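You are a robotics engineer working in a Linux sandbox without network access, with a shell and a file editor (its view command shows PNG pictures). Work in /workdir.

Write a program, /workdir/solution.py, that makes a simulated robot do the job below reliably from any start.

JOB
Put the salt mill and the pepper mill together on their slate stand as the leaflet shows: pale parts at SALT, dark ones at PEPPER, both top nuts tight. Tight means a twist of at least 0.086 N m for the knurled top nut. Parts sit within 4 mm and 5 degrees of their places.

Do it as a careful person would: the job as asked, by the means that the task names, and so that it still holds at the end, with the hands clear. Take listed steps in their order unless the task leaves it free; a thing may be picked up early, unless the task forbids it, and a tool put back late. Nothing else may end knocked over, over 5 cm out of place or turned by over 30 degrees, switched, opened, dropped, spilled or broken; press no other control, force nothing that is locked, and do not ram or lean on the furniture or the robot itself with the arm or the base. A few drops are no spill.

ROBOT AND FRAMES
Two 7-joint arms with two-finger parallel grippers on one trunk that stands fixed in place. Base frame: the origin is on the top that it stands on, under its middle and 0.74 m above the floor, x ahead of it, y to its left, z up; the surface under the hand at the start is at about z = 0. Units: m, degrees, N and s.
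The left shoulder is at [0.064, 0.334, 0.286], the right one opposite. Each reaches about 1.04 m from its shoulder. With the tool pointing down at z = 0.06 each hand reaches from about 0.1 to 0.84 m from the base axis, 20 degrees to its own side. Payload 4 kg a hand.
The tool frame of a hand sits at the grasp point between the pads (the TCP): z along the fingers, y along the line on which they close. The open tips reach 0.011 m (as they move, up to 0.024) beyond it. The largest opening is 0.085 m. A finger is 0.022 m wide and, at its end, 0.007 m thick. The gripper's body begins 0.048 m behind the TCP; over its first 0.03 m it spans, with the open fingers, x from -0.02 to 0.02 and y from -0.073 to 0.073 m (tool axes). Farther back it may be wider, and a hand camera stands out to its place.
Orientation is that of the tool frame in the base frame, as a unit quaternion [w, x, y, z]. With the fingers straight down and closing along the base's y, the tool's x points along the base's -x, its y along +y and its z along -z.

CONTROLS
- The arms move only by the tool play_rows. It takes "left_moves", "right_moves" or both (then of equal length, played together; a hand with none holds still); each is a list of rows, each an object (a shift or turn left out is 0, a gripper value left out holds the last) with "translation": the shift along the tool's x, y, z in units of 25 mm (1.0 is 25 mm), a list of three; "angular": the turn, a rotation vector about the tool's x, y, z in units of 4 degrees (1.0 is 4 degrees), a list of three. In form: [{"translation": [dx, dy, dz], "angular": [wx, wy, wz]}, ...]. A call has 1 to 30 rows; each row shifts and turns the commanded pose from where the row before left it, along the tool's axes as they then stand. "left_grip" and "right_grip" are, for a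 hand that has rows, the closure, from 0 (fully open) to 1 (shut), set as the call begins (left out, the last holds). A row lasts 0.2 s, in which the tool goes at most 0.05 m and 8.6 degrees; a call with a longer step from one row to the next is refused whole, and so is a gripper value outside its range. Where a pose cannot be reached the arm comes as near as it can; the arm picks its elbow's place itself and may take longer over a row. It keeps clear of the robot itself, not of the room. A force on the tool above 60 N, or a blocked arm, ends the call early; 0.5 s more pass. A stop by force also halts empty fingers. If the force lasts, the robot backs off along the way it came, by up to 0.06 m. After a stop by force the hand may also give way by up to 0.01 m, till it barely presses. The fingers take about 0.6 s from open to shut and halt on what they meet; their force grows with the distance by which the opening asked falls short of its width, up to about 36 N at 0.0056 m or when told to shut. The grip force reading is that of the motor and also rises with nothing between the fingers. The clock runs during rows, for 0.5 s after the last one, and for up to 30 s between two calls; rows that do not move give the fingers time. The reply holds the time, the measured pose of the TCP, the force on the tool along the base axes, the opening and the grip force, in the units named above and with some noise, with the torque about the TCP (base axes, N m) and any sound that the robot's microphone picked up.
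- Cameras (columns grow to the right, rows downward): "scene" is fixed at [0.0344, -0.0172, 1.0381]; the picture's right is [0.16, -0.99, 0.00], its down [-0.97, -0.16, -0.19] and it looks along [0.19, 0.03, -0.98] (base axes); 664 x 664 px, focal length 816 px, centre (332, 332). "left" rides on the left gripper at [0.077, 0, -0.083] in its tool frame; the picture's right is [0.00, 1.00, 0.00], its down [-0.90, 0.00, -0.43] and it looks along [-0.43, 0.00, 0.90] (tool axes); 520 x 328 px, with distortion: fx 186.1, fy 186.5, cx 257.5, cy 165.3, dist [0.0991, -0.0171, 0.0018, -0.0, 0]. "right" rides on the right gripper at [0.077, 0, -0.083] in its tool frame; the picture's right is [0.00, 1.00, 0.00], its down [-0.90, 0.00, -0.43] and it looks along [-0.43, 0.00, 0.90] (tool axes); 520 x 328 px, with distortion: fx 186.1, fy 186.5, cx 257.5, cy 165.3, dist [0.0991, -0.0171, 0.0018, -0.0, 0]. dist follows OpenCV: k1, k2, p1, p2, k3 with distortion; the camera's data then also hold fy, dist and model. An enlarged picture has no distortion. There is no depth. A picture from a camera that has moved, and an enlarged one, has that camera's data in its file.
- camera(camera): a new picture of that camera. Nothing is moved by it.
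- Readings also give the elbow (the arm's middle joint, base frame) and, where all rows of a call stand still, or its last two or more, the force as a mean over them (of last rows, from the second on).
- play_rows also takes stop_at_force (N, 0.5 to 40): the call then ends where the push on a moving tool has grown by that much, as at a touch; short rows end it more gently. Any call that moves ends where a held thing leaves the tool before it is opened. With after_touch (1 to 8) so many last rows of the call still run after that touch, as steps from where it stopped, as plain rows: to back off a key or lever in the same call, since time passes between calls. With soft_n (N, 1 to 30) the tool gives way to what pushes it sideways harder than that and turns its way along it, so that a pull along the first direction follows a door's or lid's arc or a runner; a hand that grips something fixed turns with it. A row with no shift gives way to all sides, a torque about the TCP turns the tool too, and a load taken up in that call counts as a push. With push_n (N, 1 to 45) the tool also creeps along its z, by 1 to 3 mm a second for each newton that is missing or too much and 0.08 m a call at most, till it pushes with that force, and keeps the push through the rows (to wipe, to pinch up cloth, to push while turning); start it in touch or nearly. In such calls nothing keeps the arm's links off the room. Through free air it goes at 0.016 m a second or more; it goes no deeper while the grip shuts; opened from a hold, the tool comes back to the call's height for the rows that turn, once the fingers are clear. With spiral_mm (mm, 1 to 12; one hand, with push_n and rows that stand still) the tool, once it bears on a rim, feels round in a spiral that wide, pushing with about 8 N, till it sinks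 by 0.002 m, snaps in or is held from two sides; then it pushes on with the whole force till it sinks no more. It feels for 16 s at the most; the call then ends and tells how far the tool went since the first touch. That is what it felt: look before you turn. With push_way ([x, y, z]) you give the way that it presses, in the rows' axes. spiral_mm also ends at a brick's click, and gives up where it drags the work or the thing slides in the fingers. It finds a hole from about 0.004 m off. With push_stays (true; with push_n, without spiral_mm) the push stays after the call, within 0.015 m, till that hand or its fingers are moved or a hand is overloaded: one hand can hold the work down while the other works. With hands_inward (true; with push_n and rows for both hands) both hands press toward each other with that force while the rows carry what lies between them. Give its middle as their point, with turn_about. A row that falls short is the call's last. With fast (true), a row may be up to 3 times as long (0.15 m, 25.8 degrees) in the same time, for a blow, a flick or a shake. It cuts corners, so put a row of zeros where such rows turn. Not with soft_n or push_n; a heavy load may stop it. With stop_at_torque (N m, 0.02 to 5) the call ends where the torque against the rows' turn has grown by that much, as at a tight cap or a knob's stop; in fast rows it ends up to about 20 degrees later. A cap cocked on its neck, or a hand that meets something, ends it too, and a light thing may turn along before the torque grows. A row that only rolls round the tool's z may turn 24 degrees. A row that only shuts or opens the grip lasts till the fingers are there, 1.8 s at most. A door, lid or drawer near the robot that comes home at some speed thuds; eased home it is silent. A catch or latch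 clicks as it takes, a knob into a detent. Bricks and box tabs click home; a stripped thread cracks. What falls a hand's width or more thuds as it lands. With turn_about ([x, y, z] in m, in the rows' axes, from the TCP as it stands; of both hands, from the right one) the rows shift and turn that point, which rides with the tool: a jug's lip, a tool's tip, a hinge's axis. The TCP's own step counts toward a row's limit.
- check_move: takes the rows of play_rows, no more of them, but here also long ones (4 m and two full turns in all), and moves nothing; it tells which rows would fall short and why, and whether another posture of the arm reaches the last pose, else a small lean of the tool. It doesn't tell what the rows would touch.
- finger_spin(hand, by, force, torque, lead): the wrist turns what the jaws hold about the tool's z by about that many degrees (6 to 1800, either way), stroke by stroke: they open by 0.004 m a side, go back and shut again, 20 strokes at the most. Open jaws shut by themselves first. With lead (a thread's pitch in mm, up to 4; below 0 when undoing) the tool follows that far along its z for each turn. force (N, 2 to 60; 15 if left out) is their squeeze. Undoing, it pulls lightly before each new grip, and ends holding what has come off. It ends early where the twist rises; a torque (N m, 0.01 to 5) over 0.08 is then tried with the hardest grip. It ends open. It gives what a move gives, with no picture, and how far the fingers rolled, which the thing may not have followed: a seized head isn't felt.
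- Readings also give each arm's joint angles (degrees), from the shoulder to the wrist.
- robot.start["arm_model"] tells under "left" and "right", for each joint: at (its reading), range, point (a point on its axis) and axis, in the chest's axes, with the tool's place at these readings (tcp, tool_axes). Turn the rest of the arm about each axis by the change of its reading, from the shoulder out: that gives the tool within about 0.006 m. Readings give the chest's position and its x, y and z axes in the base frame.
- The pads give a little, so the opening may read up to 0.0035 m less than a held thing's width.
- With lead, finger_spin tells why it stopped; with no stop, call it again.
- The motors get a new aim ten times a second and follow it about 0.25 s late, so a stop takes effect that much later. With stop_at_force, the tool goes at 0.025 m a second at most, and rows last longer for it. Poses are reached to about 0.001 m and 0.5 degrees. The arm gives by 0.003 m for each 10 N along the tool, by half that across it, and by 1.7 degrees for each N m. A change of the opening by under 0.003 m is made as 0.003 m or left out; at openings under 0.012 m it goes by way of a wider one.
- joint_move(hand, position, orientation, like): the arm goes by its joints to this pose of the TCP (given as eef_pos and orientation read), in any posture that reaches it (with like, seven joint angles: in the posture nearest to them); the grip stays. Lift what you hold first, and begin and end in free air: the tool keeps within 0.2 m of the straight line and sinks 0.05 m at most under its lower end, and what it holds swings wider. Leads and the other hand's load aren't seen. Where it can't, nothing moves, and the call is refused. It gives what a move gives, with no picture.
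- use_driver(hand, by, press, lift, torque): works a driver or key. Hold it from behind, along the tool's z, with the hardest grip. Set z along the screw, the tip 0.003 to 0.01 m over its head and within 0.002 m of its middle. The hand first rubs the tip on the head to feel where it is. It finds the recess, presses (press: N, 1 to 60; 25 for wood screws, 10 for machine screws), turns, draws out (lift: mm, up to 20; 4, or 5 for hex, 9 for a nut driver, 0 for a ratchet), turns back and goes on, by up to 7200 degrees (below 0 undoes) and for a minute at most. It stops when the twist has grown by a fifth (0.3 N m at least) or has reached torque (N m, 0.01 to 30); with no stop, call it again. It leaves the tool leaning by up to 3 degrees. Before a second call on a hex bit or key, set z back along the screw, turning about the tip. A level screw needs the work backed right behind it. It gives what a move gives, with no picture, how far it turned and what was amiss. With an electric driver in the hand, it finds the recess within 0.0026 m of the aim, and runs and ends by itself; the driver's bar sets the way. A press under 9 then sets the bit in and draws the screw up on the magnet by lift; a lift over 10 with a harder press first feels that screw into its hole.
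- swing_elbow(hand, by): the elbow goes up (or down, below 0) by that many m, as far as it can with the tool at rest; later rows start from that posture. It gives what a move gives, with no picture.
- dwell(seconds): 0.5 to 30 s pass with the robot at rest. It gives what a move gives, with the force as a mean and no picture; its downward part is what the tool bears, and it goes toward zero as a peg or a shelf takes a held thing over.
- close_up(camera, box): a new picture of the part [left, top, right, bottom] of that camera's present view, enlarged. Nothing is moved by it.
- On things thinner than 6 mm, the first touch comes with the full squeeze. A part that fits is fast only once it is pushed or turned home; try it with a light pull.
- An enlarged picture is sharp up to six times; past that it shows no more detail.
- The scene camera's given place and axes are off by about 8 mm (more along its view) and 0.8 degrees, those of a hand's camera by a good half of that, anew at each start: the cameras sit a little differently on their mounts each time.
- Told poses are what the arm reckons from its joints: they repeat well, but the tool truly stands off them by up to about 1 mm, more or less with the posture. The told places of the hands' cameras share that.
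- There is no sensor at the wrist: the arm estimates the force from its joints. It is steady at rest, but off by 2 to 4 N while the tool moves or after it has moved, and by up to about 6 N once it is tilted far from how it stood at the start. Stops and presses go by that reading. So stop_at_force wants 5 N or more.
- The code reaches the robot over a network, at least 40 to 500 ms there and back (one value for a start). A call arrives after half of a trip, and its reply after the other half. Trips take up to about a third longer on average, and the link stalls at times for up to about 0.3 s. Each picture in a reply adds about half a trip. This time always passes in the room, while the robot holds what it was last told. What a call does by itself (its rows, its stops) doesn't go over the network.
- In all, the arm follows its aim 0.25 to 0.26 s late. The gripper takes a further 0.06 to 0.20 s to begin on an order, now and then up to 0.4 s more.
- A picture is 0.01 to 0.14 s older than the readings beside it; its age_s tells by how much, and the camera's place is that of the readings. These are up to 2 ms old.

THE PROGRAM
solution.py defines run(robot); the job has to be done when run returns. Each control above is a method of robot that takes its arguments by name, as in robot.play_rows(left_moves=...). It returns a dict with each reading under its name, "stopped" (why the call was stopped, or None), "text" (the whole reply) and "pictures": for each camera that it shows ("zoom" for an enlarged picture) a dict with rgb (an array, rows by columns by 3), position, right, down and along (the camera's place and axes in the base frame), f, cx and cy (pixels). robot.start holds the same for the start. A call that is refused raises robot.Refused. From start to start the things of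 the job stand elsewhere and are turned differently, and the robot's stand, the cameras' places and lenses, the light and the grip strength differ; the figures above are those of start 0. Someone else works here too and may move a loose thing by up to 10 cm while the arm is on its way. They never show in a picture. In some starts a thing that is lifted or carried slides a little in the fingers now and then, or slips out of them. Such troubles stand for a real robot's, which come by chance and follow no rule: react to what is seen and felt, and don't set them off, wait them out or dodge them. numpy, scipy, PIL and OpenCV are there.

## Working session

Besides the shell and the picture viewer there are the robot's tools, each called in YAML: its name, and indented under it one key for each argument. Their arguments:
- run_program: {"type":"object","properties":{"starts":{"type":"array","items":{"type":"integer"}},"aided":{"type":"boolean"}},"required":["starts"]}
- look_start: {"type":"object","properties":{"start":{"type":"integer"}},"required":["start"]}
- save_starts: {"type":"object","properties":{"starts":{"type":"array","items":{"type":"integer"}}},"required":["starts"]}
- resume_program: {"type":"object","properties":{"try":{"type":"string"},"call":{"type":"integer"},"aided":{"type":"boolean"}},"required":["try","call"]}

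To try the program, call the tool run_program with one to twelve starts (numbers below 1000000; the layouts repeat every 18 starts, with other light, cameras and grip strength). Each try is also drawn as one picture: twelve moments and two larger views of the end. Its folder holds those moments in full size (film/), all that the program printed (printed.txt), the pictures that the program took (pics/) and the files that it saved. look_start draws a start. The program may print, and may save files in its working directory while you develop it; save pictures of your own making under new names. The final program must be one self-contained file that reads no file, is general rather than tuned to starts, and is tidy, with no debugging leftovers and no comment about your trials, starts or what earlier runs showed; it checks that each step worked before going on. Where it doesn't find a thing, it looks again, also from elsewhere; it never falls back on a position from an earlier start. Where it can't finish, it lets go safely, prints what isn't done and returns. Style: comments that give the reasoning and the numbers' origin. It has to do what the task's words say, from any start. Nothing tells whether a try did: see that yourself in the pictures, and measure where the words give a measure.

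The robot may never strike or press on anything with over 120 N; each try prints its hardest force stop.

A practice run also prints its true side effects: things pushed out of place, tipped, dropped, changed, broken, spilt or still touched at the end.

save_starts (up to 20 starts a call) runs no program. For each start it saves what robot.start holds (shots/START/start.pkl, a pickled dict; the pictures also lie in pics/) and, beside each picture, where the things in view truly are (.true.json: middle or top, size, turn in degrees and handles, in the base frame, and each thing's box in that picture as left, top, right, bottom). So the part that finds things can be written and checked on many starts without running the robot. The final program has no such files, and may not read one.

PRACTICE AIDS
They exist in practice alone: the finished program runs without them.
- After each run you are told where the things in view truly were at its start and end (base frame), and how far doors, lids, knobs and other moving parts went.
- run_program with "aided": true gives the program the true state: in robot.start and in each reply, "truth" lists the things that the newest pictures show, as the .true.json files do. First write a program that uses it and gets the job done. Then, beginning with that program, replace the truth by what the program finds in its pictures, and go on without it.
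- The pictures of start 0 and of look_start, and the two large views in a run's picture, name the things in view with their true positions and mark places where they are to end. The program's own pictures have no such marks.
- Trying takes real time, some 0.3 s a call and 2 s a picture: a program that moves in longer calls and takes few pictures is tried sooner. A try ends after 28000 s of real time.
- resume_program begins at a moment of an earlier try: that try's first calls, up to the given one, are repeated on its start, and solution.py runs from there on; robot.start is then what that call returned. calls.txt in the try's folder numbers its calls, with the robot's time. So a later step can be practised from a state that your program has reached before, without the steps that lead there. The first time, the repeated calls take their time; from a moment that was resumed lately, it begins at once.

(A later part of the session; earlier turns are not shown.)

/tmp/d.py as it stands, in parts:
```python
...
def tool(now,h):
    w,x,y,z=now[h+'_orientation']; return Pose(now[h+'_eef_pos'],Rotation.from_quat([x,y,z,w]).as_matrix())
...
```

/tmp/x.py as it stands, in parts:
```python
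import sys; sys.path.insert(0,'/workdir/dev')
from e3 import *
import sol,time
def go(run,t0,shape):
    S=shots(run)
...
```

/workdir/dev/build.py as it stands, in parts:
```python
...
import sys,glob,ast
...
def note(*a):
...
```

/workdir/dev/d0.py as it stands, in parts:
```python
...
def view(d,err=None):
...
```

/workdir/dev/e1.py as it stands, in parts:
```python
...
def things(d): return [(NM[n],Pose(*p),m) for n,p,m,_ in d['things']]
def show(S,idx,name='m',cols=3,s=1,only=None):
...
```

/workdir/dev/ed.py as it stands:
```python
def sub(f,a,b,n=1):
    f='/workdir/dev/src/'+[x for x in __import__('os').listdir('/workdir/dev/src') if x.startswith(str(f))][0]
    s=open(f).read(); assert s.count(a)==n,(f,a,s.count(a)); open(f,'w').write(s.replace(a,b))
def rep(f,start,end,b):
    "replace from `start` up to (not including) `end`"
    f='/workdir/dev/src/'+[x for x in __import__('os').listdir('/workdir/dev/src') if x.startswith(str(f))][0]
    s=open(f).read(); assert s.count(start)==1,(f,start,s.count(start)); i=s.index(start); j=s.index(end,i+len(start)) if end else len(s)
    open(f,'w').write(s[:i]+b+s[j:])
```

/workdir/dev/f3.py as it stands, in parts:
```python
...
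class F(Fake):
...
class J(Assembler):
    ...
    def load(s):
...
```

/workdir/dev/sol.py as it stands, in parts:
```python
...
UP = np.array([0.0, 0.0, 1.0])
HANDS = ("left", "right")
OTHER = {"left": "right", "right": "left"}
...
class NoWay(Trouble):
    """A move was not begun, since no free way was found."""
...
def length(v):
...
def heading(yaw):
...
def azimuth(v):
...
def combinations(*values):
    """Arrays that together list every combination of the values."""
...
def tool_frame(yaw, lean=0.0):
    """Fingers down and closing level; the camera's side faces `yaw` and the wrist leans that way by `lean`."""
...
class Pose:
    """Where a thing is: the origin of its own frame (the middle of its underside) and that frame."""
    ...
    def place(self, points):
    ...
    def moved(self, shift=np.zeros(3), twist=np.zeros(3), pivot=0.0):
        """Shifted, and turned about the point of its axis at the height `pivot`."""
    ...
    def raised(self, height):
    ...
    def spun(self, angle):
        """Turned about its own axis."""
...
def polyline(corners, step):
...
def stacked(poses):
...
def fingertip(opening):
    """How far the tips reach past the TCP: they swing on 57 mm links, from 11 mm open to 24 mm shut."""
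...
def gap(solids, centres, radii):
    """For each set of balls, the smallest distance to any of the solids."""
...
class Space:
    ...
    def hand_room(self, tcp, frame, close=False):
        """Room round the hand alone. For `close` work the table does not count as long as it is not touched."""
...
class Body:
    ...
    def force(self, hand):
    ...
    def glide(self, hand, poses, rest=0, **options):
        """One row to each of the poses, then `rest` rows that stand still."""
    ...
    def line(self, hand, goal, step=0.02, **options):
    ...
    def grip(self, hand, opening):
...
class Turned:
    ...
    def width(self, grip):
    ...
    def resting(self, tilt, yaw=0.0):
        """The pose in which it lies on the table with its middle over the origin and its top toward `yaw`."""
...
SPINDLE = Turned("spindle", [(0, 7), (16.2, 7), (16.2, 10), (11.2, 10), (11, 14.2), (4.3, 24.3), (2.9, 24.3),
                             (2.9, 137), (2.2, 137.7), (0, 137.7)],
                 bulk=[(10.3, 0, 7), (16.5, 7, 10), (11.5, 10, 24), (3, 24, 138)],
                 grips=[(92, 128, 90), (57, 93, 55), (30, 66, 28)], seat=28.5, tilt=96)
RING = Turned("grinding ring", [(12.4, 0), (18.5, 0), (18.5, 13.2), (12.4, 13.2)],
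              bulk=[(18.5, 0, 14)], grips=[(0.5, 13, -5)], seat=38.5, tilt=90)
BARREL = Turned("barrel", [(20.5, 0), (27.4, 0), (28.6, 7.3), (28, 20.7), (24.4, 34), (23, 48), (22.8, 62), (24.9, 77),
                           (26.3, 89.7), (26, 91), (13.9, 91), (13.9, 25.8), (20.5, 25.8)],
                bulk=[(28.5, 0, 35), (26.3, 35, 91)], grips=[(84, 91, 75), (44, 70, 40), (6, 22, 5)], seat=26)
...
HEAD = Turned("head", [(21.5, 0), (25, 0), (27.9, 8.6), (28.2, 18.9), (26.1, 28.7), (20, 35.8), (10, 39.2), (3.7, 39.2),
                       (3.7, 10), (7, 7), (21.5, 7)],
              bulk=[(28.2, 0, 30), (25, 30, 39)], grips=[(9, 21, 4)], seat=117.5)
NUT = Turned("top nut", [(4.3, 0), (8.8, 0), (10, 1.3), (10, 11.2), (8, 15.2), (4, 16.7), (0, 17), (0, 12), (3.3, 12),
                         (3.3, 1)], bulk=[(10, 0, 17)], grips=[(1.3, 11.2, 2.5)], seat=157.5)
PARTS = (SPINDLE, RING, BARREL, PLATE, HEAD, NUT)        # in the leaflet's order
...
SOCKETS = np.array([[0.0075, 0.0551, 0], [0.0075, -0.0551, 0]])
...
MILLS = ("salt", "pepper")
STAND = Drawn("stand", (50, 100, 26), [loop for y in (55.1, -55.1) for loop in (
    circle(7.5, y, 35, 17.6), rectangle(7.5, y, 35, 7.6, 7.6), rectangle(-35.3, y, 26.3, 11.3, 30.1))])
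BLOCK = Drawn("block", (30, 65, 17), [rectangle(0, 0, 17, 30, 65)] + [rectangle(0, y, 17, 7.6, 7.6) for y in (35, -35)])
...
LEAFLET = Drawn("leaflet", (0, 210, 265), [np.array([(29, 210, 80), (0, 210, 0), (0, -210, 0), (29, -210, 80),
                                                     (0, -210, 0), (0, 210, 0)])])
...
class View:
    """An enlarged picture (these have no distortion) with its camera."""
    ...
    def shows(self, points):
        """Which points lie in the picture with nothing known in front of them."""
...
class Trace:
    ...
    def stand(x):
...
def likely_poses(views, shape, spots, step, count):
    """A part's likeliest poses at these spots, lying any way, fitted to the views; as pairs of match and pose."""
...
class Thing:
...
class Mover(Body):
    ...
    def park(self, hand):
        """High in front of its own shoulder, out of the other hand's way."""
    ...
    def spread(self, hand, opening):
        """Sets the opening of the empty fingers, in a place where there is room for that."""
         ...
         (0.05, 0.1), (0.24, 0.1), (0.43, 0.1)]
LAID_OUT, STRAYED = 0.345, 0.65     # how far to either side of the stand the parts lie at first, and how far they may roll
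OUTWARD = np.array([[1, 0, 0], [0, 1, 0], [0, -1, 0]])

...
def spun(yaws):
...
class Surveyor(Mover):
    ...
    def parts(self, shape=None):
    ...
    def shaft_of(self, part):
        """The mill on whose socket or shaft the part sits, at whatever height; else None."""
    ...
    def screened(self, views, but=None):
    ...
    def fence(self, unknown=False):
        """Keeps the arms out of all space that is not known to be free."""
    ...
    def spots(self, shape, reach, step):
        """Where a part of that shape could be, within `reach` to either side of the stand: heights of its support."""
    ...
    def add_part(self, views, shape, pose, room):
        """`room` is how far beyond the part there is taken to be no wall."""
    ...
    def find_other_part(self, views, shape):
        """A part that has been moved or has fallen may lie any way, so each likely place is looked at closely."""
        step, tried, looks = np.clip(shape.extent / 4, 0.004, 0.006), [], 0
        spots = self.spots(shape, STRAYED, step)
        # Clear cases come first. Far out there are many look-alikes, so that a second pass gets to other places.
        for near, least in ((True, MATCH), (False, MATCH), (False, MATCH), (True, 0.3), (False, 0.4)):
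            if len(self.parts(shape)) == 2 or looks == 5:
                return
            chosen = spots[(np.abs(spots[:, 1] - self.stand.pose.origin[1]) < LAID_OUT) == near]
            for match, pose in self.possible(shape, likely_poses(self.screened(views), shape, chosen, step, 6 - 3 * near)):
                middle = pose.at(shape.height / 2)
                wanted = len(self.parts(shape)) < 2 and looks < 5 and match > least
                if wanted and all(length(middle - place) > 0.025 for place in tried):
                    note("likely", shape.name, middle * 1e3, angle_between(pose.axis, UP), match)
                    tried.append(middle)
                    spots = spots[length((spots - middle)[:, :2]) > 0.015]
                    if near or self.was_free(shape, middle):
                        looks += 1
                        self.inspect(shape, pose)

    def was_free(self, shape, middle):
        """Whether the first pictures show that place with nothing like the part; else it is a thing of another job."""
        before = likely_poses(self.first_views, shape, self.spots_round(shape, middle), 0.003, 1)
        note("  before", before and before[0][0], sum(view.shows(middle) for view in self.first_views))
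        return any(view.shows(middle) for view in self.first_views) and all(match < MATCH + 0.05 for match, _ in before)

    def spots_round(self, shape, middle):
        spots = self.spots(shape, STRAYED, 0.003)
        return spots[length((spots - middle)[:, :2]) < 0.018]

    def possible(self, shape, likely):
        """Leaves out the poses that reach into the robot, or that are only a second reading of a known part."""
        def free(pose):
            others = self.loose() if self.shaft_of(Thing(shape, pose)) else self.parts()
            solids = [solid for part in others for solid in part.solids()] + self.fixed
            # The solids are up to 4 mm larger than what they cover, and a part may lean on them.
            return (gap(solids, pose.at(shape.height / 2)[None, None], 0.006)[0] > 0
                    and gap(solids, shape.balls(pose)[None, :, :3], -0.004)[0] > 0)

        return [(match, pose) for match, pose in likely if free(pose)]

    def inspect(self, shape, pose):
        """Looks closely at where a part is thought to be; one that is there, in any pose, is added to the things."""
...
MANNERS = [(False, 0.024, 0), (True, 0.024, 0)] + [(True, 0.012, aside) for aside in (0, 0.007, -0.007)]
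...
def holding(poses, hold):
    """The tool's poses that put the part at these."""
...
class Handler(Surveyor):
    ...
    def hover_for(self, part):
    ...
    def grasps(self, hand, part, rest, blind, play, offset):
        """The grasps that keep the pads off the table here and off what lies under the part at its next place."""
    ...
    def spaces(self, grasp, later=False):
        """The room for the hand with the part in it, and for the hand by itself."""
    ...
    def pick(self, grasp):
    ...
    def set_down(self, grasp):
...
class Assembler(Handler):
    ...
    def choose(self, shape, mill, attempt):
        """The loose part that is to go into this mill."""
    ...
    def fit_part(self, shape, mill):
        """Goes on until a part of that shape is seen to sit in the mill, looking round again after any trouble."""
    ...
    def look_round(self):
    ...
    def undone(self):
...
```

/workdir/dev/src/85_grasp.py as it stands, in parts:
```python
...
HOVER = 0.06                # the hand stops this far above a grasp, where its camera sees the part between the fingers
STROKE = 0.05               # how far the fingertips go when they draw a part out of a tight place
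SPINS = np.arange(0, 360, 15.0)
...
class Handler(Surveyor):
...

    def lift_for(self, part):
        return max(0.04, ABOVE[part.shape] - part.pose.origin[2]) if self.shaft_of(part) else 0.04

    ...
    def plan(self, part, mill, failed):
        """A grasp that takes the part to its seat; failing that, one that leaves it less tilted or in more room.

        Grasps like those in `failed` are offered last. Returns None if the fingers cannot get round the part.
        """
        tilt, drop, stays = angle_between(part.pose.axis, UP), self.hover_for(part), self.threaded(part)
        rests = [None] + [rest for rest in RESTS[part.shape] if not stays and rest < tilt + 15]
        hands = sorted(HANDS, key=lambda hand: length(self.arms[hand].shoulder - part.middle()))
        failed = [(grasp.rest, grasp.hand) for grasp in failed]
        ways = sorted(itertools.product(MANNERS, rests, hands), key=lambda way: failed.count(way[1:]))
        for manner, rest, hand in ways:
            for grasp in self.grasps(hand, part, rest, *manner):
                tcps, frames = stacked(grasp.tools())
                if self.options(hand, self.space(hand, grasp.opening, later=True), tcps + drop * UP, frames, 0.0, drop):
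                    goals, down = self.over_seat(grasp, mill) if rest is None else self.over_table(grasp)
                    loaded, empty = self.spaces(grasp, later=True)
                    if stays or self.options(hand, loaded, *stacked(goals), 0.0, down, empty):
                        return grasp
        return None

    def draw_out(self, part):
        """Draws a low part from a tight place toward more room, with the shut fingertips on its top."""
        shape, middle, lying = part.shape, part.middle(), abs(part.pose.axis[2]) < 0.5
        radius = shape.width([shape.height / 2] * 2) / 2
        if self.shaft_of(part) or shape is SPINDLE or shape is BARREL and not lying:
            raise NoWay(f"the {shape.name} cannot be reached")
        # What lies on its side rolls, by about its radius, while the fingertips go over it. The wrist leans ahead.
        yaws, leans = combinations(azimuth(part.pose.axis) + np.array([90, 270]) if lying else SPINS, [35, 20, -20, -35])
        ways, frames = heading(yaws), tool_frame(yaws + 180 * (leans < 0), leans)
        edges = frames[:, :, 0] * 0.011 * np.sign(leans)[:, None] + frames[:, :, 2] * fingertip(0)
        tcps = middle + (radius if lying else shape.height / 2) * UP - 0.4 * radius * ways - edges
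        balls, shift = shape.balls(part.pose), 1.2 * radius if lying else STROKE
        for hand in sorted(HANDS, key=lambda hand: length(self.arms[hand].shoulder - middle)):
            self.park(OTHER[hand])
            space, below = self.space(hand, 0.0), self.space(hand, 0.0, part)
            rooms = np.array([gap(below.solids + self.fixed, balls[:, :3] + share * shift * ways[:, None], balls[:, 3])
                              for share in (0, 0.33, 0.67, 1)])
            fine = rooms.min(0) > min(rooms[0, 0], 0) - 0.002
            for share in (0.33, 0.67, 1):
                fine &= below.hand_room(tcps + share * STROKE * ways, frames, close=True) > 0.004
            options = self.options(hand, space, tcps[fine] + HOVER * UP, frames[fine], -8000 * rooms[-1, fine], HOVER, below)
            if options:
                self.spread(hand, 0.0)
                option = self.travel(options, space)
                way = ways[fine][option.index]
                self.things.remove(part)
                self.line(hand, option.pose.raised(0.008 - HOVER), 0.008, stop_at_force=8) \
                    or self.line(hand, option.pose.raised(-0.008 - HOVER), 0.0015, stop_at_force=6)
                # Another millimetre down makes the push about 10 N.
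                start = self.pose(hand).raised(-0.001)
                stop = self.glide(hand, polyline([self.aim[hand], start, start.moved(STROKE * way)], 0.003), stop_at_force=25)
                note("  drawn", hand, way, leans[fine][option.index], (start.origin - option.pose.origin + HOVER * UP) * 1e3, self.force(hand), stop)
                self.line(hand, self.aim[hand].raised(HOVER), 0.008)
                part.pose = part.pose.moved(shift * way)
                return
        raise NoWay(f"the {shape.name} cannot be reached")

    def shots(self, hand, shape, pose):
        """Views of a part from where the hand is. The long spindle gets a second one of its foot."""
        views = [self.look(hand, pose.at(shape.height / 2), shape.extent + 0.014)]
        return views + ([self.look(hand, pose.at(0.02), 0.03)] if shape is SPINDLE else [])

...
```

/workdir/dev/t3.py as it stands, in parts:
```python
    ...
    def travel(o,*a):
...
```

```bash
cd /workdir/dev; cat > /tmp/ch.py <<'EOF'
import sys; sys.path.insert(0,'/workdir/dev')
from ed import *
rep(80,'    def was_free(','''    def spots_round(''','''    def is_new(self, shape, middle, match):
        """Whether the first pictures show that place with nothing so like the part; else it is some other thing."""
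        views = [view for view in self.first_views if view.shows(middle)]
        before = likely_poses(views, shape, self.spots_round(shape, middle), 0.003, 1) if views else [(1.0, None)]
        note("  before", before and before[0][0], len(views))
        return all(old < match - 0.25 for old, _ in before)

''')
sub(80,'self.was_free(shape, middle)','self.is_new(shape, middle, match)')
sub(80,'''            chosen = spots[(np.abs(spots[:, 1] - self.stand.pose.origin[1]) < LAID_OUT) == near]
            for match, pose in self.possible(shape, likely_poses(self.screened(views), shape, chosen, step, 6 - 3 * near)):
''','''            chosen = spots[(np.abs(spots - self.stand.pose.origin)[:, :2] < LAID_OUT).all(1) == near]
            likely = likely_poses(self.screened(views), shape, chosen, step, 3 if near else 6)
            for match, pose in self.possible(shape, likely):
''')
sub(80,'''LAID_OUT, STRAYED = 0.345, 0.65     # how far to either side of the stand the parts lie at first, and how far they may roll
''','''LAID_OUT, STRAYED = 0.345, 0.65     # how far from the stand the parts lie at first, and how far they may roll
''')
sub(80,'''        """Leaves out the poses that reach into the robot, or that are only a second reading of a known part."""''','''        """Leaves out the poses that reach into the robot, or that are only a second reading of a known part."""''')
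EOF
python3 /tmp/ch.py && python3 build.py - ; python3 /tmp/x.py | grep -B2 -E 'INSPECT|^[0-9]' | grep -v '^--' | cut -c1-100; (W=1 python3 t3.py "[(BARREL,90),(PLATE,180)]" 1 12 > /tmp/a.txt 2>&1 &) ; W=1 python3 t3.py "[(NUT,90),(RING,90),(NUT,0)]" 2 12; cat /tmp/a.txt
```

```text
[('top nut', None)]
likely top nut [354.78, 74.86, 5.28] 108.52 0.72
INSPECT
  before 1.0 0
likely top nut [372.88, -127.5, 26.64] 86.0 0.5
INSPECT
likely top nut [372.93, -57.5, 25.03] 104.16 0.47
INSPECT
likely top nut [296.14, -703.58, 9.65] 151.18 0.43
  before 1.0 0
27.919328927993774
  before 1.0 0
likely barrel [213.78, 82.87, 80.51] 57.65 0.38
INSPECT
likely barrel [-45.02, -55.06, 47.5] 43.36 0.37
INSPECT
likely barrel [-47.94, -338.8, 42.69] 66.86 0.36
INSPECT
likely barrel [366.49, 31.27, 39.9] 82.8 0.32
INSPECT
likely barrel [-40.41, 511.72, 30.51] 82.11 0.47
  before 0.19 1
INSPECT
48.528512477874756
[('barrel', None), ('barrel', None), ('head', None), ('head', None), ('drive plate', None), ('drive 
likely grinding ring [-49.96, 272.27, 6.72] 1.35 0.85
INSPECT
likely grinding ring [470.63, -83.9, 17.67] 57.7 0.54
INSPECT
likely grinding ring [47.36, -270.51, 13.89] 90.0 0.54
  before 0.27 3
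INSPECT
likely grinding ring [201.71, 65.54, 40.9] 62.18 0.6
INSPECT
likely grinding ring [194.93, 42.83, 22.97] 65.6 0.5
INSPECT
18.058457374572754
top nut 90 170 l-90>90,l-45>0,l0 r-105>90T,l-45>0,l0 l-90>90,l-65>0,l0 l-45>0,l0 l-50>0,l0 draw,draw,l-45>0T,l0 r85>90T,l-85>90,l45>0,l0 r-90>90,l-45>0,l0 draw,draw,l-45>0,l0 <> draw,draw,draw,drawFAIL(7:315,67,21 annot be reached) <> draw,draw,draw,drawFAIL(7:330,82,-35 annot be reached) <> draw,draw,draw,drawFAIL(4:319,71,66 annot be reached)
grinding ring 90 175 draw,r-90>90,r-80,r-65 l-100>90,l-70 r-50T r-70 r-70 <> draw,draw,draw,drawFAIL(6:70,-178,-37 annot be reached) r-90>90T,l-70 draw,l-65T,r-90>90T,r-65 draw,l-70T,r45 l-75,l-65 r-85>90,r-45 r-95>90,r-90>90,l-70
top nut 0 26 l0 l10>0,l0 r20>0,l0 <> draw,draw,draw,drawFAIL(1:185,-63,28 annot be reached) l0 r-50>0,l0 l0 l0 r0 l0 l20>0,l0 r0
barrel 90 40 l45 r-45 r-50 l-45 l-35 r-45 l-70 l-70 l-45 l-70 r-45 r-45
drive plate 180 75 l-145>90,l-60 l-145>90,r-65 <> draw,draw,draw,drawFAIL(3:321,73,-12 annot be reached) r-145>90BT,l-75 r-145>90,l-75 draw,r-145>90,l-75 l-145>90,r-65 l-145>90,l-55 r-150>90,l-50 l-145>90,l-45 l-145>90,l-70 l-145>90,l-55
```

```bash
cd /workdir/dev; cat > /tmp/ch.py <<'EOF'
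import sys; sys.path.insert(0,'/workdir/dev')
from ed import *
rep(85,'    def draw_out(','''    def shots(''','''    def draw_out(self, part):
        """Draws a low part from a tight place toward more room, with the shut fingertips on its top."""
        shape, middle, lying = part.shape, part.middle(), abs(part.pose.axis[2]) < 0.5
        radius, balls = shape.width([shape.height / 2] * 2) / 2, shape.balls(part.pose)
        aims = np.array([90, 270]) if shape is BARREL else SPINS[::2]
        aims, yaws, leans = combinations(aims, SPINS[::2], [20, 35, 50, -20, -35])
        # What lies on its side rolls, by little more than its radius, while the fingertips go over it.
        ways, rolls = heading(aims + azimuth(part.pose.axis)), lying & (aims % 180 > 0)
        shifts = ways * np.where(rolls, 1.2 * radius, STROKE)[:, None]
        frames = tool_frame(yaws + azimuth(part.pose.axis), leans)
        edges = frames[:, :, 0] * 0.011 * np.sign(leans)[:, None] + frames[:, :, 2] * fingertip(0)
        tcps = middle + (radius if lying else shape.height / 2) * UP - 0.4 * radius * ways - edges
        low = not (self.shaft_of(part) or shape is SPINDLE or shape is BARREL and not lying)
        for hand in self.nearer_first(middle) if low else ():
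            self.park(OTHER[hand])
            space, below = self.space(hand, 0.0), self.space(hand, 0.0, part)
            rooms = np.array([gap(below.solids + self.fixed, balls[:, :3] + share * shifts[:, None], balls[:, 3])
                              for share in (0, 0.33, 0.67, 1)])
            fine = rooms.min(0) > min(rooms[0, 0], 0) - 0.002
            for share in (0.33, 0.67, 1):
                fine &= below.hand_room(tcps + share * STROKE * ways, frames, close=True) > 0.004
            # The mills and the trunk are what keeps the fingers off a part, so further from the stand is better too.
            gain = rooms[-1] + length((middle + shifts - self.stand.pose.origin)[:, :2]) / 4
            costs = -20000 * gain + 40 * np.sum(frames[:, :, 2] * ways, 1)
            options = self.options(hand, space, tcps[fine] + HOVER * UP, frames[fine], costs[fine], HOVER, below)
            if options:
                self.spread(hand, 0.0)
                index = np.flatnonzero(fine)[self.travel(options, space).index]
                self.things.remove(part)
                self.stroke(hand, Pose(tcps[index], frames[index]), ways[index])
                part.pose = part.pose.moved(shifts[index])
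                return
        raise NoWay(f"the {shape.name} cannot be reached")

    def stroke(self, hand, tool, way):
        """Feels for the touch that is due at the pose `tool`, and goes along `way` a millimetre deeper: about 10 N."""
        if not self.line(hand, tool.raised(0.008), 0.008, stop_at_force=8):
            self.line(hand, tool.raised(-0.008), 0.0015, stop_at_force=6)
        start = self.pose(hand).raised(-0.001)
        self.glide(hand, polyline([self.aim[hand], start, start.moved(STROKE * way)], 0.003), stop_at_force=25)
        note("  drawn", hand, way, tool.frame[:, 2], (start.origin - tool.origin) * 1e3, self.force(hand), self.now["stopped"])
        self.line(hand, self.aim[hand].raised(HOVER), 0.008)

''')
sub(85,'''        hands = sorted(HANDS, key=lambda hand: length(self.arms[hand].shoulder - part.middle()))
        failed = [(grasp.rest, grasp.hand) for grasp in failed]
''','''        hands, failed = self.nearer_first(part.middle()), [(grasp.rest, grasp.hand) for grasp in failed]
''')
sub(85,'''    def lift_for(self''','''    def nearer_first(self, point):
        return sorted(HANDS, key=lambda hand: length(self.arms[hand].shoulder - point))

    def lift_for(self''')
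s=open('/workdir/dev/src/85_grasp.py').read()
import re
a=s.index('    def draw_out('); b=s.index('    def stroke(')
s=s[:a]+s[a:b].replace('shifts','moves')+s[b:]
open('/workdir/dev/src/85_grasp.py','w').write(s)
EOF
python3 /tmp/ch.py && python3 build.py - ; (W=1 python3 t3.py "[(BARREL,90),(PLATE,180)]" 1 12 > /tmp/a.txt 2>&1 &) ; W=1 python3 t3.py "[(NUT,90),(RING,90),(NUT,0)]" 2 12; cat /tmp/a.txt
```

```text
top nut 90 122 l-90>90,l-45>0,l0 r-105>90T,l-45>0,l0 l-90>90,l-65>0,l0 l-45>0,l0 l-50>0,l0 draw,l-45>0,l0 r85>90T,l-85>90,l45>0,l0 r-90>90,l-45>0,l0 draw,draw,l-45>0,l0 draw,draw,draw,draw,l100>90T,l-65>0,l0 draw,draw,draw,r-80>90T,l-45>0,l0 draw,l90>90,l45>0,l0
grinding ring 90 161 draw,r-90>90,r-80,r-65 l-100>90,l-70 r-50T r-70 r-70 <> draw,draw,draw,drawFAIL(6:70,-178,-37 annot be reached) r-90>90T,l-70 draw,l-65T,r-90>90T,r-65 draw,r-75T l-75,l-65 r-85>90,r-45 r-95>90,r-90>90,l-70
top nut 0 35 l0 l10>0,l0 r20>0,l0 <> draw,draw,draw,drawFAIL(1:185,-63,28 annot be reached) l0 r-50>0,l0 l0 l0 r0 l0 l20>0,l0 r0
barrel 90 43 l45 r-45 r-50 l-45 l-35 r-45 l-70 l-70 l-45 l-70 r-45 r-45
drive plate 180 72 l-145>90,l-60 l-145>90,r-65 <> draw,draw,draw,drawFAIL(3:321,73,-12 annot be reached) r-145>90BT,l-75 r-145>90,l-75 draw,r-145>90,l-45 l-145>90,r-65 l-145>90,l-55 r-150>90,l-50 l-145>90,l-45 l-145>90,l-70 l-145>90,l-55
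```

save_starts:
  starts: [24]

```text
shots/24: start.pkl, pics/000_scene.true.json, pics/000_right.true.json, pics/000_left.true.json
```

```bash
cd /workdir/dev; cat m.py; cat > r.py <<'EOF'
RUN,SHOT,LOST=open('/workdir/dev/r.cfg').read().split(); SHOT=int(SHOT)
run0=run
def run(robot):
    st=pickle.load(open(f"/workdir/shots/{RUN.split('start')[1]}/start.pkl",'rb'))
    class R:
        start=st; real=robot
        def __getattr__(_,k): return getattr(robot,k)
    run0(R())
def meddle(j,robot):
    j.now=robot.real.start
    for h in HANDS: j.aim[h]=j.pose(h)
    f=open(f'/workdir/runs/{RUN}/shots.pkl','rb'); NM={s.name:s for s in PARTS+(STAND,BLOCK)}; first=[]
    for i in range(SHOT+1):
        d=pickle.load(f); j.errors[d['hand']]=d['err']
        if d['tag']=='overview' and len(first)==i: first.append(d)
    for x in first:
        v=View(x['pic'],Pose(*x['told']),j.errors[x['hand']],x['target']); v.screen=np.frombuffer(zlib.decompress(x['screen']),'float16').reshape(v.screen.shape).astype('float32'); j.first_views.append(v)
    if len(first)<20:
        new=j.is_new; j.is_new=lambda s,m,k:(m[1]>0.5 and k>0.7) or new(s,m,k)
    for n_,p,m,sh in d['things']:
        t=Thing(NM[n_],Pose(*p),sh); t.mill=m
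        if n_=='stand': j.stand=t
        if n_=='block': j.block=t
        if NM[n_] in PARTS: j.add_part([],t.shape,t.pose,0.07); j.things[-1]=t
        else: j.things.append(t)
    j.stands={h:Pose(*p) for h,p in d['stands'].items()}; j.sockets=dict(zip(MILLS,SOCKETS)); j.rounds=1
    for l in open(f'/workdir/runs/{RUN}/notes.txt'):
        if l.startswith('leaflet'):
            a,b=l[8:].split(']'); j.leaflet=Thing(LEAFLET,Pose(np.array(eval(a+']'))/1e3).spun(float(b.split()[0]))); break
    j.fence()
    def assemble():
        j.look_round()
        for shape in PARTS[:int(LOST)]:
            for mill in MILLS:
                if all(p.mill!=mill for p in j.parts(shape)): j.fit_part(shape,mill)
    j.assemble=assemble
EOF
echo "025_start24 63 3" > r.cfg; python3 build.py k.py r.py
```

```text
def meddle(job,robot):
    "practice only: lay parts down gently in odd poses, then let the normal program find and fit them"
    rng=np.random.default_rng(int(abs(robot.start['left_eef_pos'][0]*1e4+robot.start['right_eef_pos'][1]*1e6)))
    a,b=MILLS[::1 if rng.random()<.5 else -1]
    plan={(SPINDLE,a):[90]*(rng.random()<.5),(BARREL,b):[90,180][:rng.integers(3)],(PLATE,a):[120],(HEAD,b):[120],(NUT,a):[90],(NUT,b):[90,180]*(rng.random()<.5)}
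    note('PLAN',{(s.name,m):v for (s,m),v in plan.items()})
    fit_part=job.fit_part
    def find(part,rest):
        drop=job.hover_for(part)
        for hand in sorted(HANDS,key=lambda h:length(job.arms[h].shoulder-part.middle())):
            for g in job.grasps(hand,part,rest,*MANNERS[0]):
                t,f=stacked(g.tools())
                if job.options(hand,job.space(hand,g.opening,later=True),t+drop*UP,f,0.,drop):
                    goals,down=job.over_table(g); l,e=job.spaces(g,later=True)
                    if job.options(hand,l,*stacked(goals),0.,down,e): return g
        raise NoWay('no staging grasp')
    def staged(shape,mill):
        part=None
        for rest in plan.get((shape,mill),()):
            try:
                odd=[p for p in job.loose(shape) if p.pose.axis[2]<.9]
                part=odd[0] if odd else job.choose(shape,mill,0)
                g=find(part,rest); job.pick(g); job.set_down(g); note('STAGED',shape.name,rest,g.part.middle()*1e3,job.now['clock'])
            except NoWay as why:
                note('STAGE failed',shape.name,rest,why)
                if job.grasp is None: break
            except Trouble as why: note('STAGE failed',shape.name,rest,why)
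            job.look_round()
        fit_part(shape,mill)
    job.fit_part=staged
```

resume_program:
  try: "025_start24"
  call: 245

```text
start 24: the program ran to its end; ended at 842 s after 176 calls; force stops 0; side effects: none; picture: runs/028_start24/film.png
truly, at the start (base frame, m): mill spindle middle [0.42, 0.14, 0.069], turned 24.0 degrees; salt grinding ring middle [0.042, -0.163, 0.007], turned -36.0 degrees; salt mill barrel middle [0.228, 0.299, 0.046], turned -116.0 degrees; drive plate middle [0.466, 0.008, 0.006], turned -3.0 degrees; salt mill head middle [0.12, -0.102, 0.02], turned 9.0 degrees; mill spindle middle [0.071, 0.087, 0.069], turned 116.0 degrees; pepper grinding ring middle [0.108, 0.019, 0.007], turned -67.0 degrees; pepper mill barrel middle [0.411, -0.199, 0.046], turned -74.0 degrees; drive plate middle [0.224, -0.198, 0.006], turned 68.0 degrees; pepper mill head middle [0.398, 0.269, 0.02], turned -40.0 degrees; knurled top nut middle [0.328, 0.299, 0.009], turned 33.0 degrees; knurled top nut middle [0.32, -0.123, 0.009], turned -7.0 degrees; leaflet middle [0.618, 0.008, 0.133], turned -87.0 degrees; spindle block middle [0.373, 0.01, 0.009], turned -90.0 degrees; slate mill stand middle [0.248, 0.01, 0.018], turned -90.0 degrees
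truly, at the end (base frame, m): mill spindle middle [0.256, 0.065, 0.098], turned 0.0 degrees; salt mill barrel middle [0.256, 0.065, 0.072], turned 36.0 degrees; drive plate middle [0.466, 0.008, 0.006], turned -3.0 degrees; salt mill head middle [0.12, -0.102, 0.02], turned 9.0 degrees; mill spindle middle [0.256, -0.045, 0.098], turned 91.0 degrees; pepper mill barrel middle [0.257, -0.046, 0.072], turned -74.0 degrees; drive plate middle [0.224, -0.198, 0.006], turned 68.0 degrees; pepper mill head middle [0.398, 0.269, 0.02], turned -40.0 degrees; knurled top nut middle [0.328, 0.299, 0.009], turned 33.0 degrees; knurled top nut middle [0.32, -0.123, 0.009], turned -7.0 degrees; star face plate middle [0.348, -0.448, 0.01], turned -54.0 degrees
undone ['drive plate of the salt mill', 'drive plate of the pepper mill', 'head of the salt mill', 'head of the pepper mill', 'top nut of the salt mill', 'top nut of the pepper mill'] clock 842.4 cpu 52.078163257 rss 345
```

```bash
cd /workdir/runs; grep -v ^still 028_start24/notes.txt | cut -c1-220; cd ../dev; python3 - <<'EOF'
from e1 import *
S=shots('028_start24')
idx=[i for i,d in enumerate(S) if d['tag']!='overview'][:12]
show(S,idx,cols=4,only=[BARREL])
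EOF
```

```text
likely barrel [260.57, 312.98, 27.36] 91.49 0.83
inspect barrel [0.32, -0.27, 0.19] 0.9 1.0 [(92, 0.92), (91, 0.9), (92, 0.9), (92, 0.9), (74, 0.38)]
grasp barrel left -130 90 False 11.85
pick barrel left [0.5, -0.09, 0.0] 0.97 1.0
  grip 55.6 57.14 [-0.02, 0.03, 0.36]
inspect barrel [2.08, -1.54, 0.07] 0.89 1.0 [(92, 0.91), (92, 0.89), (92, 0.89), (85, 0.56), (82, 0.44)]
grasp barrel left -60 None False 24.39
pick barrel left [0.47, 0.33, 0.0] 0.89 0.73
  grip 55.6 57.14 [-0.03, -0.24, -0.01]
  held [0.23, 0.13, 0.39] [-0.09, 0.86] 0.74 [0.68, 0.18, 1.7] [-0.1, 1.59] 0.74
  down [0.0, 0.0] 26.9 [-2.1, 2.4, -2.4] True
  down [-1.04, -0.59] 1.01 [0.2, 3.2, -0.9] True
inspect barrel [0.24, 0.5, -0.58] 0.87 0.96 [(0, 0.89), (0, 0.87), (0, 0.87), (9, 0.34)]
  home? [-1.02, -0.24, 0.27] 0.0
DONE barrel salt 779.9
grasp barrel right -10 None False 97.15
pick barrel right [0.32, -0.34, 0.29] 0.79 1.0
  grip 50.0 52.5 [0.14, 0.12, -0.04]
  held [-1.76, -0.11, -0.33] [-0.02, -1.05] 0.77 [-2.27, -0.08, 1.44] [0.02, -0.86] 0.82
  down [0.0, 0.0] 0.53 [-0.1, 0.9, 2.5] False
inspect barrel [-1.36, 1.54, -0.93] 0.79 0.96 [(0, 0.81), (0, 0.8), (0, 0.8), (9, 0.35)]
  home? [1.37, -0.79, -0.12] 0.0
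DONE barrel pepper 835.8
```

View /workdir/v/m.png

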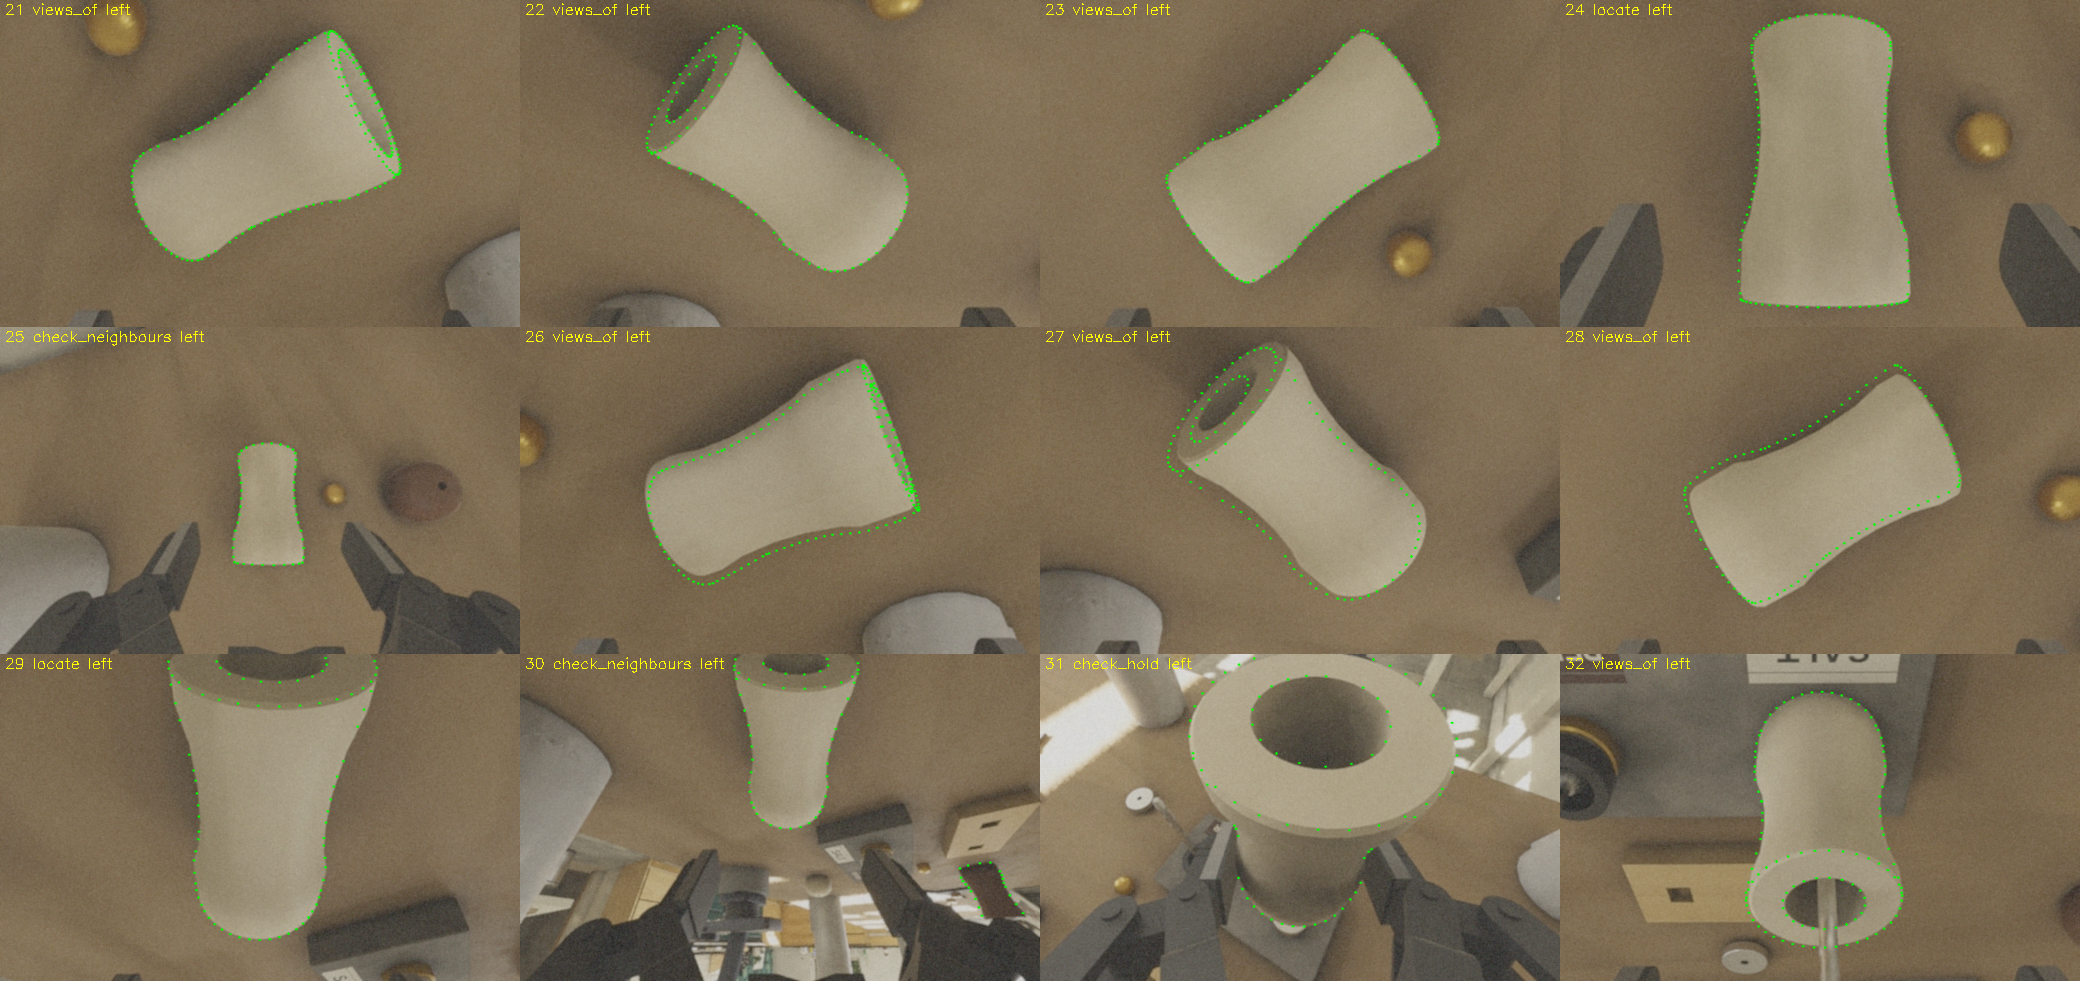

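```bash
cd /workdir/dev; cat > w.py <<'EOF'
def meddle(job,robot):
    "practice only: lay parts down gently in far or tight places, then let the normal program find and fit them"
    rng=np.random.default_rng(int(abs(robot.start['left_eef_pos'][0]*1e4+robot.start['right_eef_pos'][1]*1e6)))
    fit_part=job.fit_part; Y=np.array([0,1.,0]); X=np.array([1.,0,0])
    def plan(shape,mill):
        s=job.stand.pose.origin; wall=s[1]+0.588; r=shape.radius
        if shape is BARREL and mill=='salt': return 90,np.array([rng.uniform(.2,.4),wall-0.1,0]),Y,0.1-r
        if shape is BARREL and rng.random()<.6: return 90,s-0.2*Y,Y,0.1-r
        if shape is RING and mill=='salt' and rng.random()<.5: return 0,np.array([rng.uniform(.2,.5),wall-0.1,0]),Y,0.1-r
        if shape is HEAD and mill=='pepper' and rng.random()<.5: return 0,s+[-0.06,-0.45,0],None,0
        if shape is NUT and mill=='salt': return 90*(rng.random()<.5),np.array([rng.uniform(.2,.5),wall-0.1,0]),Y,0.1-r
        if shape is NUT: return (90,s-0.2*Y,Y,0.1-r) if rng.random()<.5 else (0,s+[-0.03,-0.4,0],None,0)
    def stage(part,rest,spot,way,dist):
        def over_table(g):
            yaws=SPINS[::2] if rest==0 else azimuth(way)+np.array([90,270])
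            tools=holding([part.shape.resting(rest,y).spun(180*(g.slant>0)).moved(spot) for y in yaws],g.hold)
            pads=min(tools[0].place([x,0,fingertip(g.width)])[2] for x in(-.011,.011))
            return [t.raised(HOVER+max(0,.002-pads)) for t in tools],HOVER
        job.over_table=over_table; drop=job.hover_for(part)
        def find():
            for hand in job.nearer_first(spot):
                for g in job.grasps(hand,part,rest,*MANNERS[0]):
                    t,f=stacked(g.tools())
                    if job.options(hand,job.space(hand,g.opening,later=True),t+drop*UP,f,0.,drop):
                        goals,down=over_table(g); l,e=job.spaces(g,later=True)
                        if job.options(hand,l,*stacked(goals),0.,down,e): return g
            raise NoWay('no staging grasp')
        g=find(); job.pick(g); job.set_down(g); h=g.hand
        if way is not None:
            job.grip(h,0); F=tool_frame(azimuth(-way),35); r=part.shape.radius
            tcp=spot-(r+0.025)*way+(0.022 if part.shape is BARREL else 0.003)*UP-F@[0.011,0,fingertip(0)]; sp=job.space(h,0.)
            job.travel(job.options(h,sp,tcp+0.07*UP,F[None],0.,0.07),sp)
            job.line(h,Pose(tcp,F),0.006,stop_at_force=8); job.line(h,Pose(tcp+(dist+0.007)*way,F),0.002,stop_at_force=6)
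            note('pushed',(job.pose(h).origin-tcp)@way*1e3,dist*1e3)
            job.line(h,job.aim[h].moved(-0.06*way),0.005); job.line(h,job.aim[h].moved(-0.06*way+0.12*UP),0.02)
        note('STAGED',part.shape.name,rest,spot*1e3,way,job.now['clock']); job.park(h)
    def staged(shape,mill):
        p=plan(shape,mill)
        if p:
            walls,sides=job.walls.copy(),job.sides; y=job.stand.pose.origin[1]
            job.walls=np.maximum(walls,[0,y+0.588,0.65]); job.sides=(y-0.52,y+0.6); job.fence()
            try: stage(job.choose(shape,mill,0),*p); look=True
            except Trouble as why: note('STAGE failed',shape.name,why); look=job.grasp is not None or not isinstance(why,NoWay)
            del job.over_table; job.walls,job.sides=walls,sides; job.fence()
            if look: job.look_round()
        fit_part(shape,mill)
    job.fit_part=staged
EOF
cat > /tmp/x.py <<'EOF'
import sys; sys.path.insert(0,'/workdir/dev')
from f3 import *
import sol
exec(open('/workdir/dev/w.py').read())
def note(*a):
    if a[0] and (a[0].startswith(('STAGE','push','  drawn','TROUBLE','RETR'))): print(*a)
sol.note=note
for n in map(int,sys.argv[1:]):
    r=F(n); j=r.job=J(r); j.log=[]; meddle(j,r); lr=j.look_round; rel=j.release; last=[]
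    def release(g): last[:]=[g.part]; rel(g)
    j.release=release
    def look_round():
        if j.stand is None: return lr()
        p=last[0]; j.last=p; c=p.middle(); s=j.stand.pose.origin
        if len(j.parts(p.shape))<2:
            if c[1]-s[1]>.4: p.pose=p.pose.moved([0,0.1-p.shape.radius,0])
            elif abs(c[1]-s[1]+.2)<.01: p.pose=p.pose.moved([0,0.1-p.shape.radius,0])
            j.inspect(p.shape,p.pose)
    j.look_round=look_round
    try: j.assemble()
    except Trouble as w: print('STOP',w)
    print(n,' '.join(j.log),j.undone())
EOF
python3 build.py w.py k.py; (python3 /tmp/x.py 6 9 > /tmp/a.txt 2>&1 &); python3 /tmp/x.py 2 16 2>&1 | cut -c1-300 | tail -30; sleep 10; cut -c1-300 /tmp/a.txt | tail -30
```

```text
  drawn left [-1.8369702e-16 -1.0000000e+00  0.0000000e+00] [ 1.40720081e-16  7.66044443e-01 -6.42787610e-01] [ 0.  0. -9.] [0. 0. 0.] None
  drawn left [-1.8369702e-16 -1.0000000e+00  0.0000000e+00] [-0.38302222  0.66341395 -0.64278761] [ 0.  0. -9.] [0. 0. 0.] None
pepper mill, drive plate: no drive plate was found; looking again
TROUBLE 543.1386998689079 no drive plate was found
STAGED head 0 [ 188. -340.    0.] None 647.317348126372
pushed 96.99999999999997 90.00000000000001
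STAGED top nut 90 [407.74298065 598.           0.        ] [0. 1. 0.] 751.0068838161783
salt mill, top nut: the top nut cannot be reached; looking again
TROUBLE 771.0082786656294 the top nut cannot be reached
salt mill, top nut: the top nut cannot be reached; looking again
TROUBLE 771.0082786656294 the top nut cannot be reached
STAGE failed top nut no staging grasp
pepper mill, top nut: the top nut cannot be reached; looking again
TROUBLE 807.1124280867293 the top nut cannot be reached
pepper mill, top nut: the top nut cannot be reached; looking again
TROUBLE 807.1124280867293 the top nut cannot be reached
pepper mill, top nut: the top nut cannot be reached; looking again
TROUBLE 807.1124280867293 the top nut cannot be reached
pepper mill, top nut: the top nut cannot be reached; looking again
TROUBLE 807.1124280867293 the top nut cannot be reached
pepper mill, top nut: the top nut cannot be reached; looking again
TROUBLE 807.1124280867293 the top nut cannot be reached
pepper mill, top nut: the top nut cannot be reached; looking again
TROUBLE 807.1124280867293 the top nut cannot be reached
pepper mill, top nut: the top nut cannot be reached; looking again
TROUBLE 807.1124280867293 the top nut cannot be reached
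pepper mill, top nut: the top nut cannot be reached; looking again
TROUBLE 807.1124280867293 the top nut cannot be reached
STOP the top nut could not be fitted
16 sp:l-10 sp:r0 gr:l35 gr:l-25 xx:draw xx:draw ba:l-45 ba:r0 dr:r0 dr:l0 he:r0 he:r-30 xx:draw xx:draw to:r0 xx:draw xx:draw xx:draw xx:draw xx:draw xx:draw xx:draw xx:draw ['top nut of the pepper mill']
```

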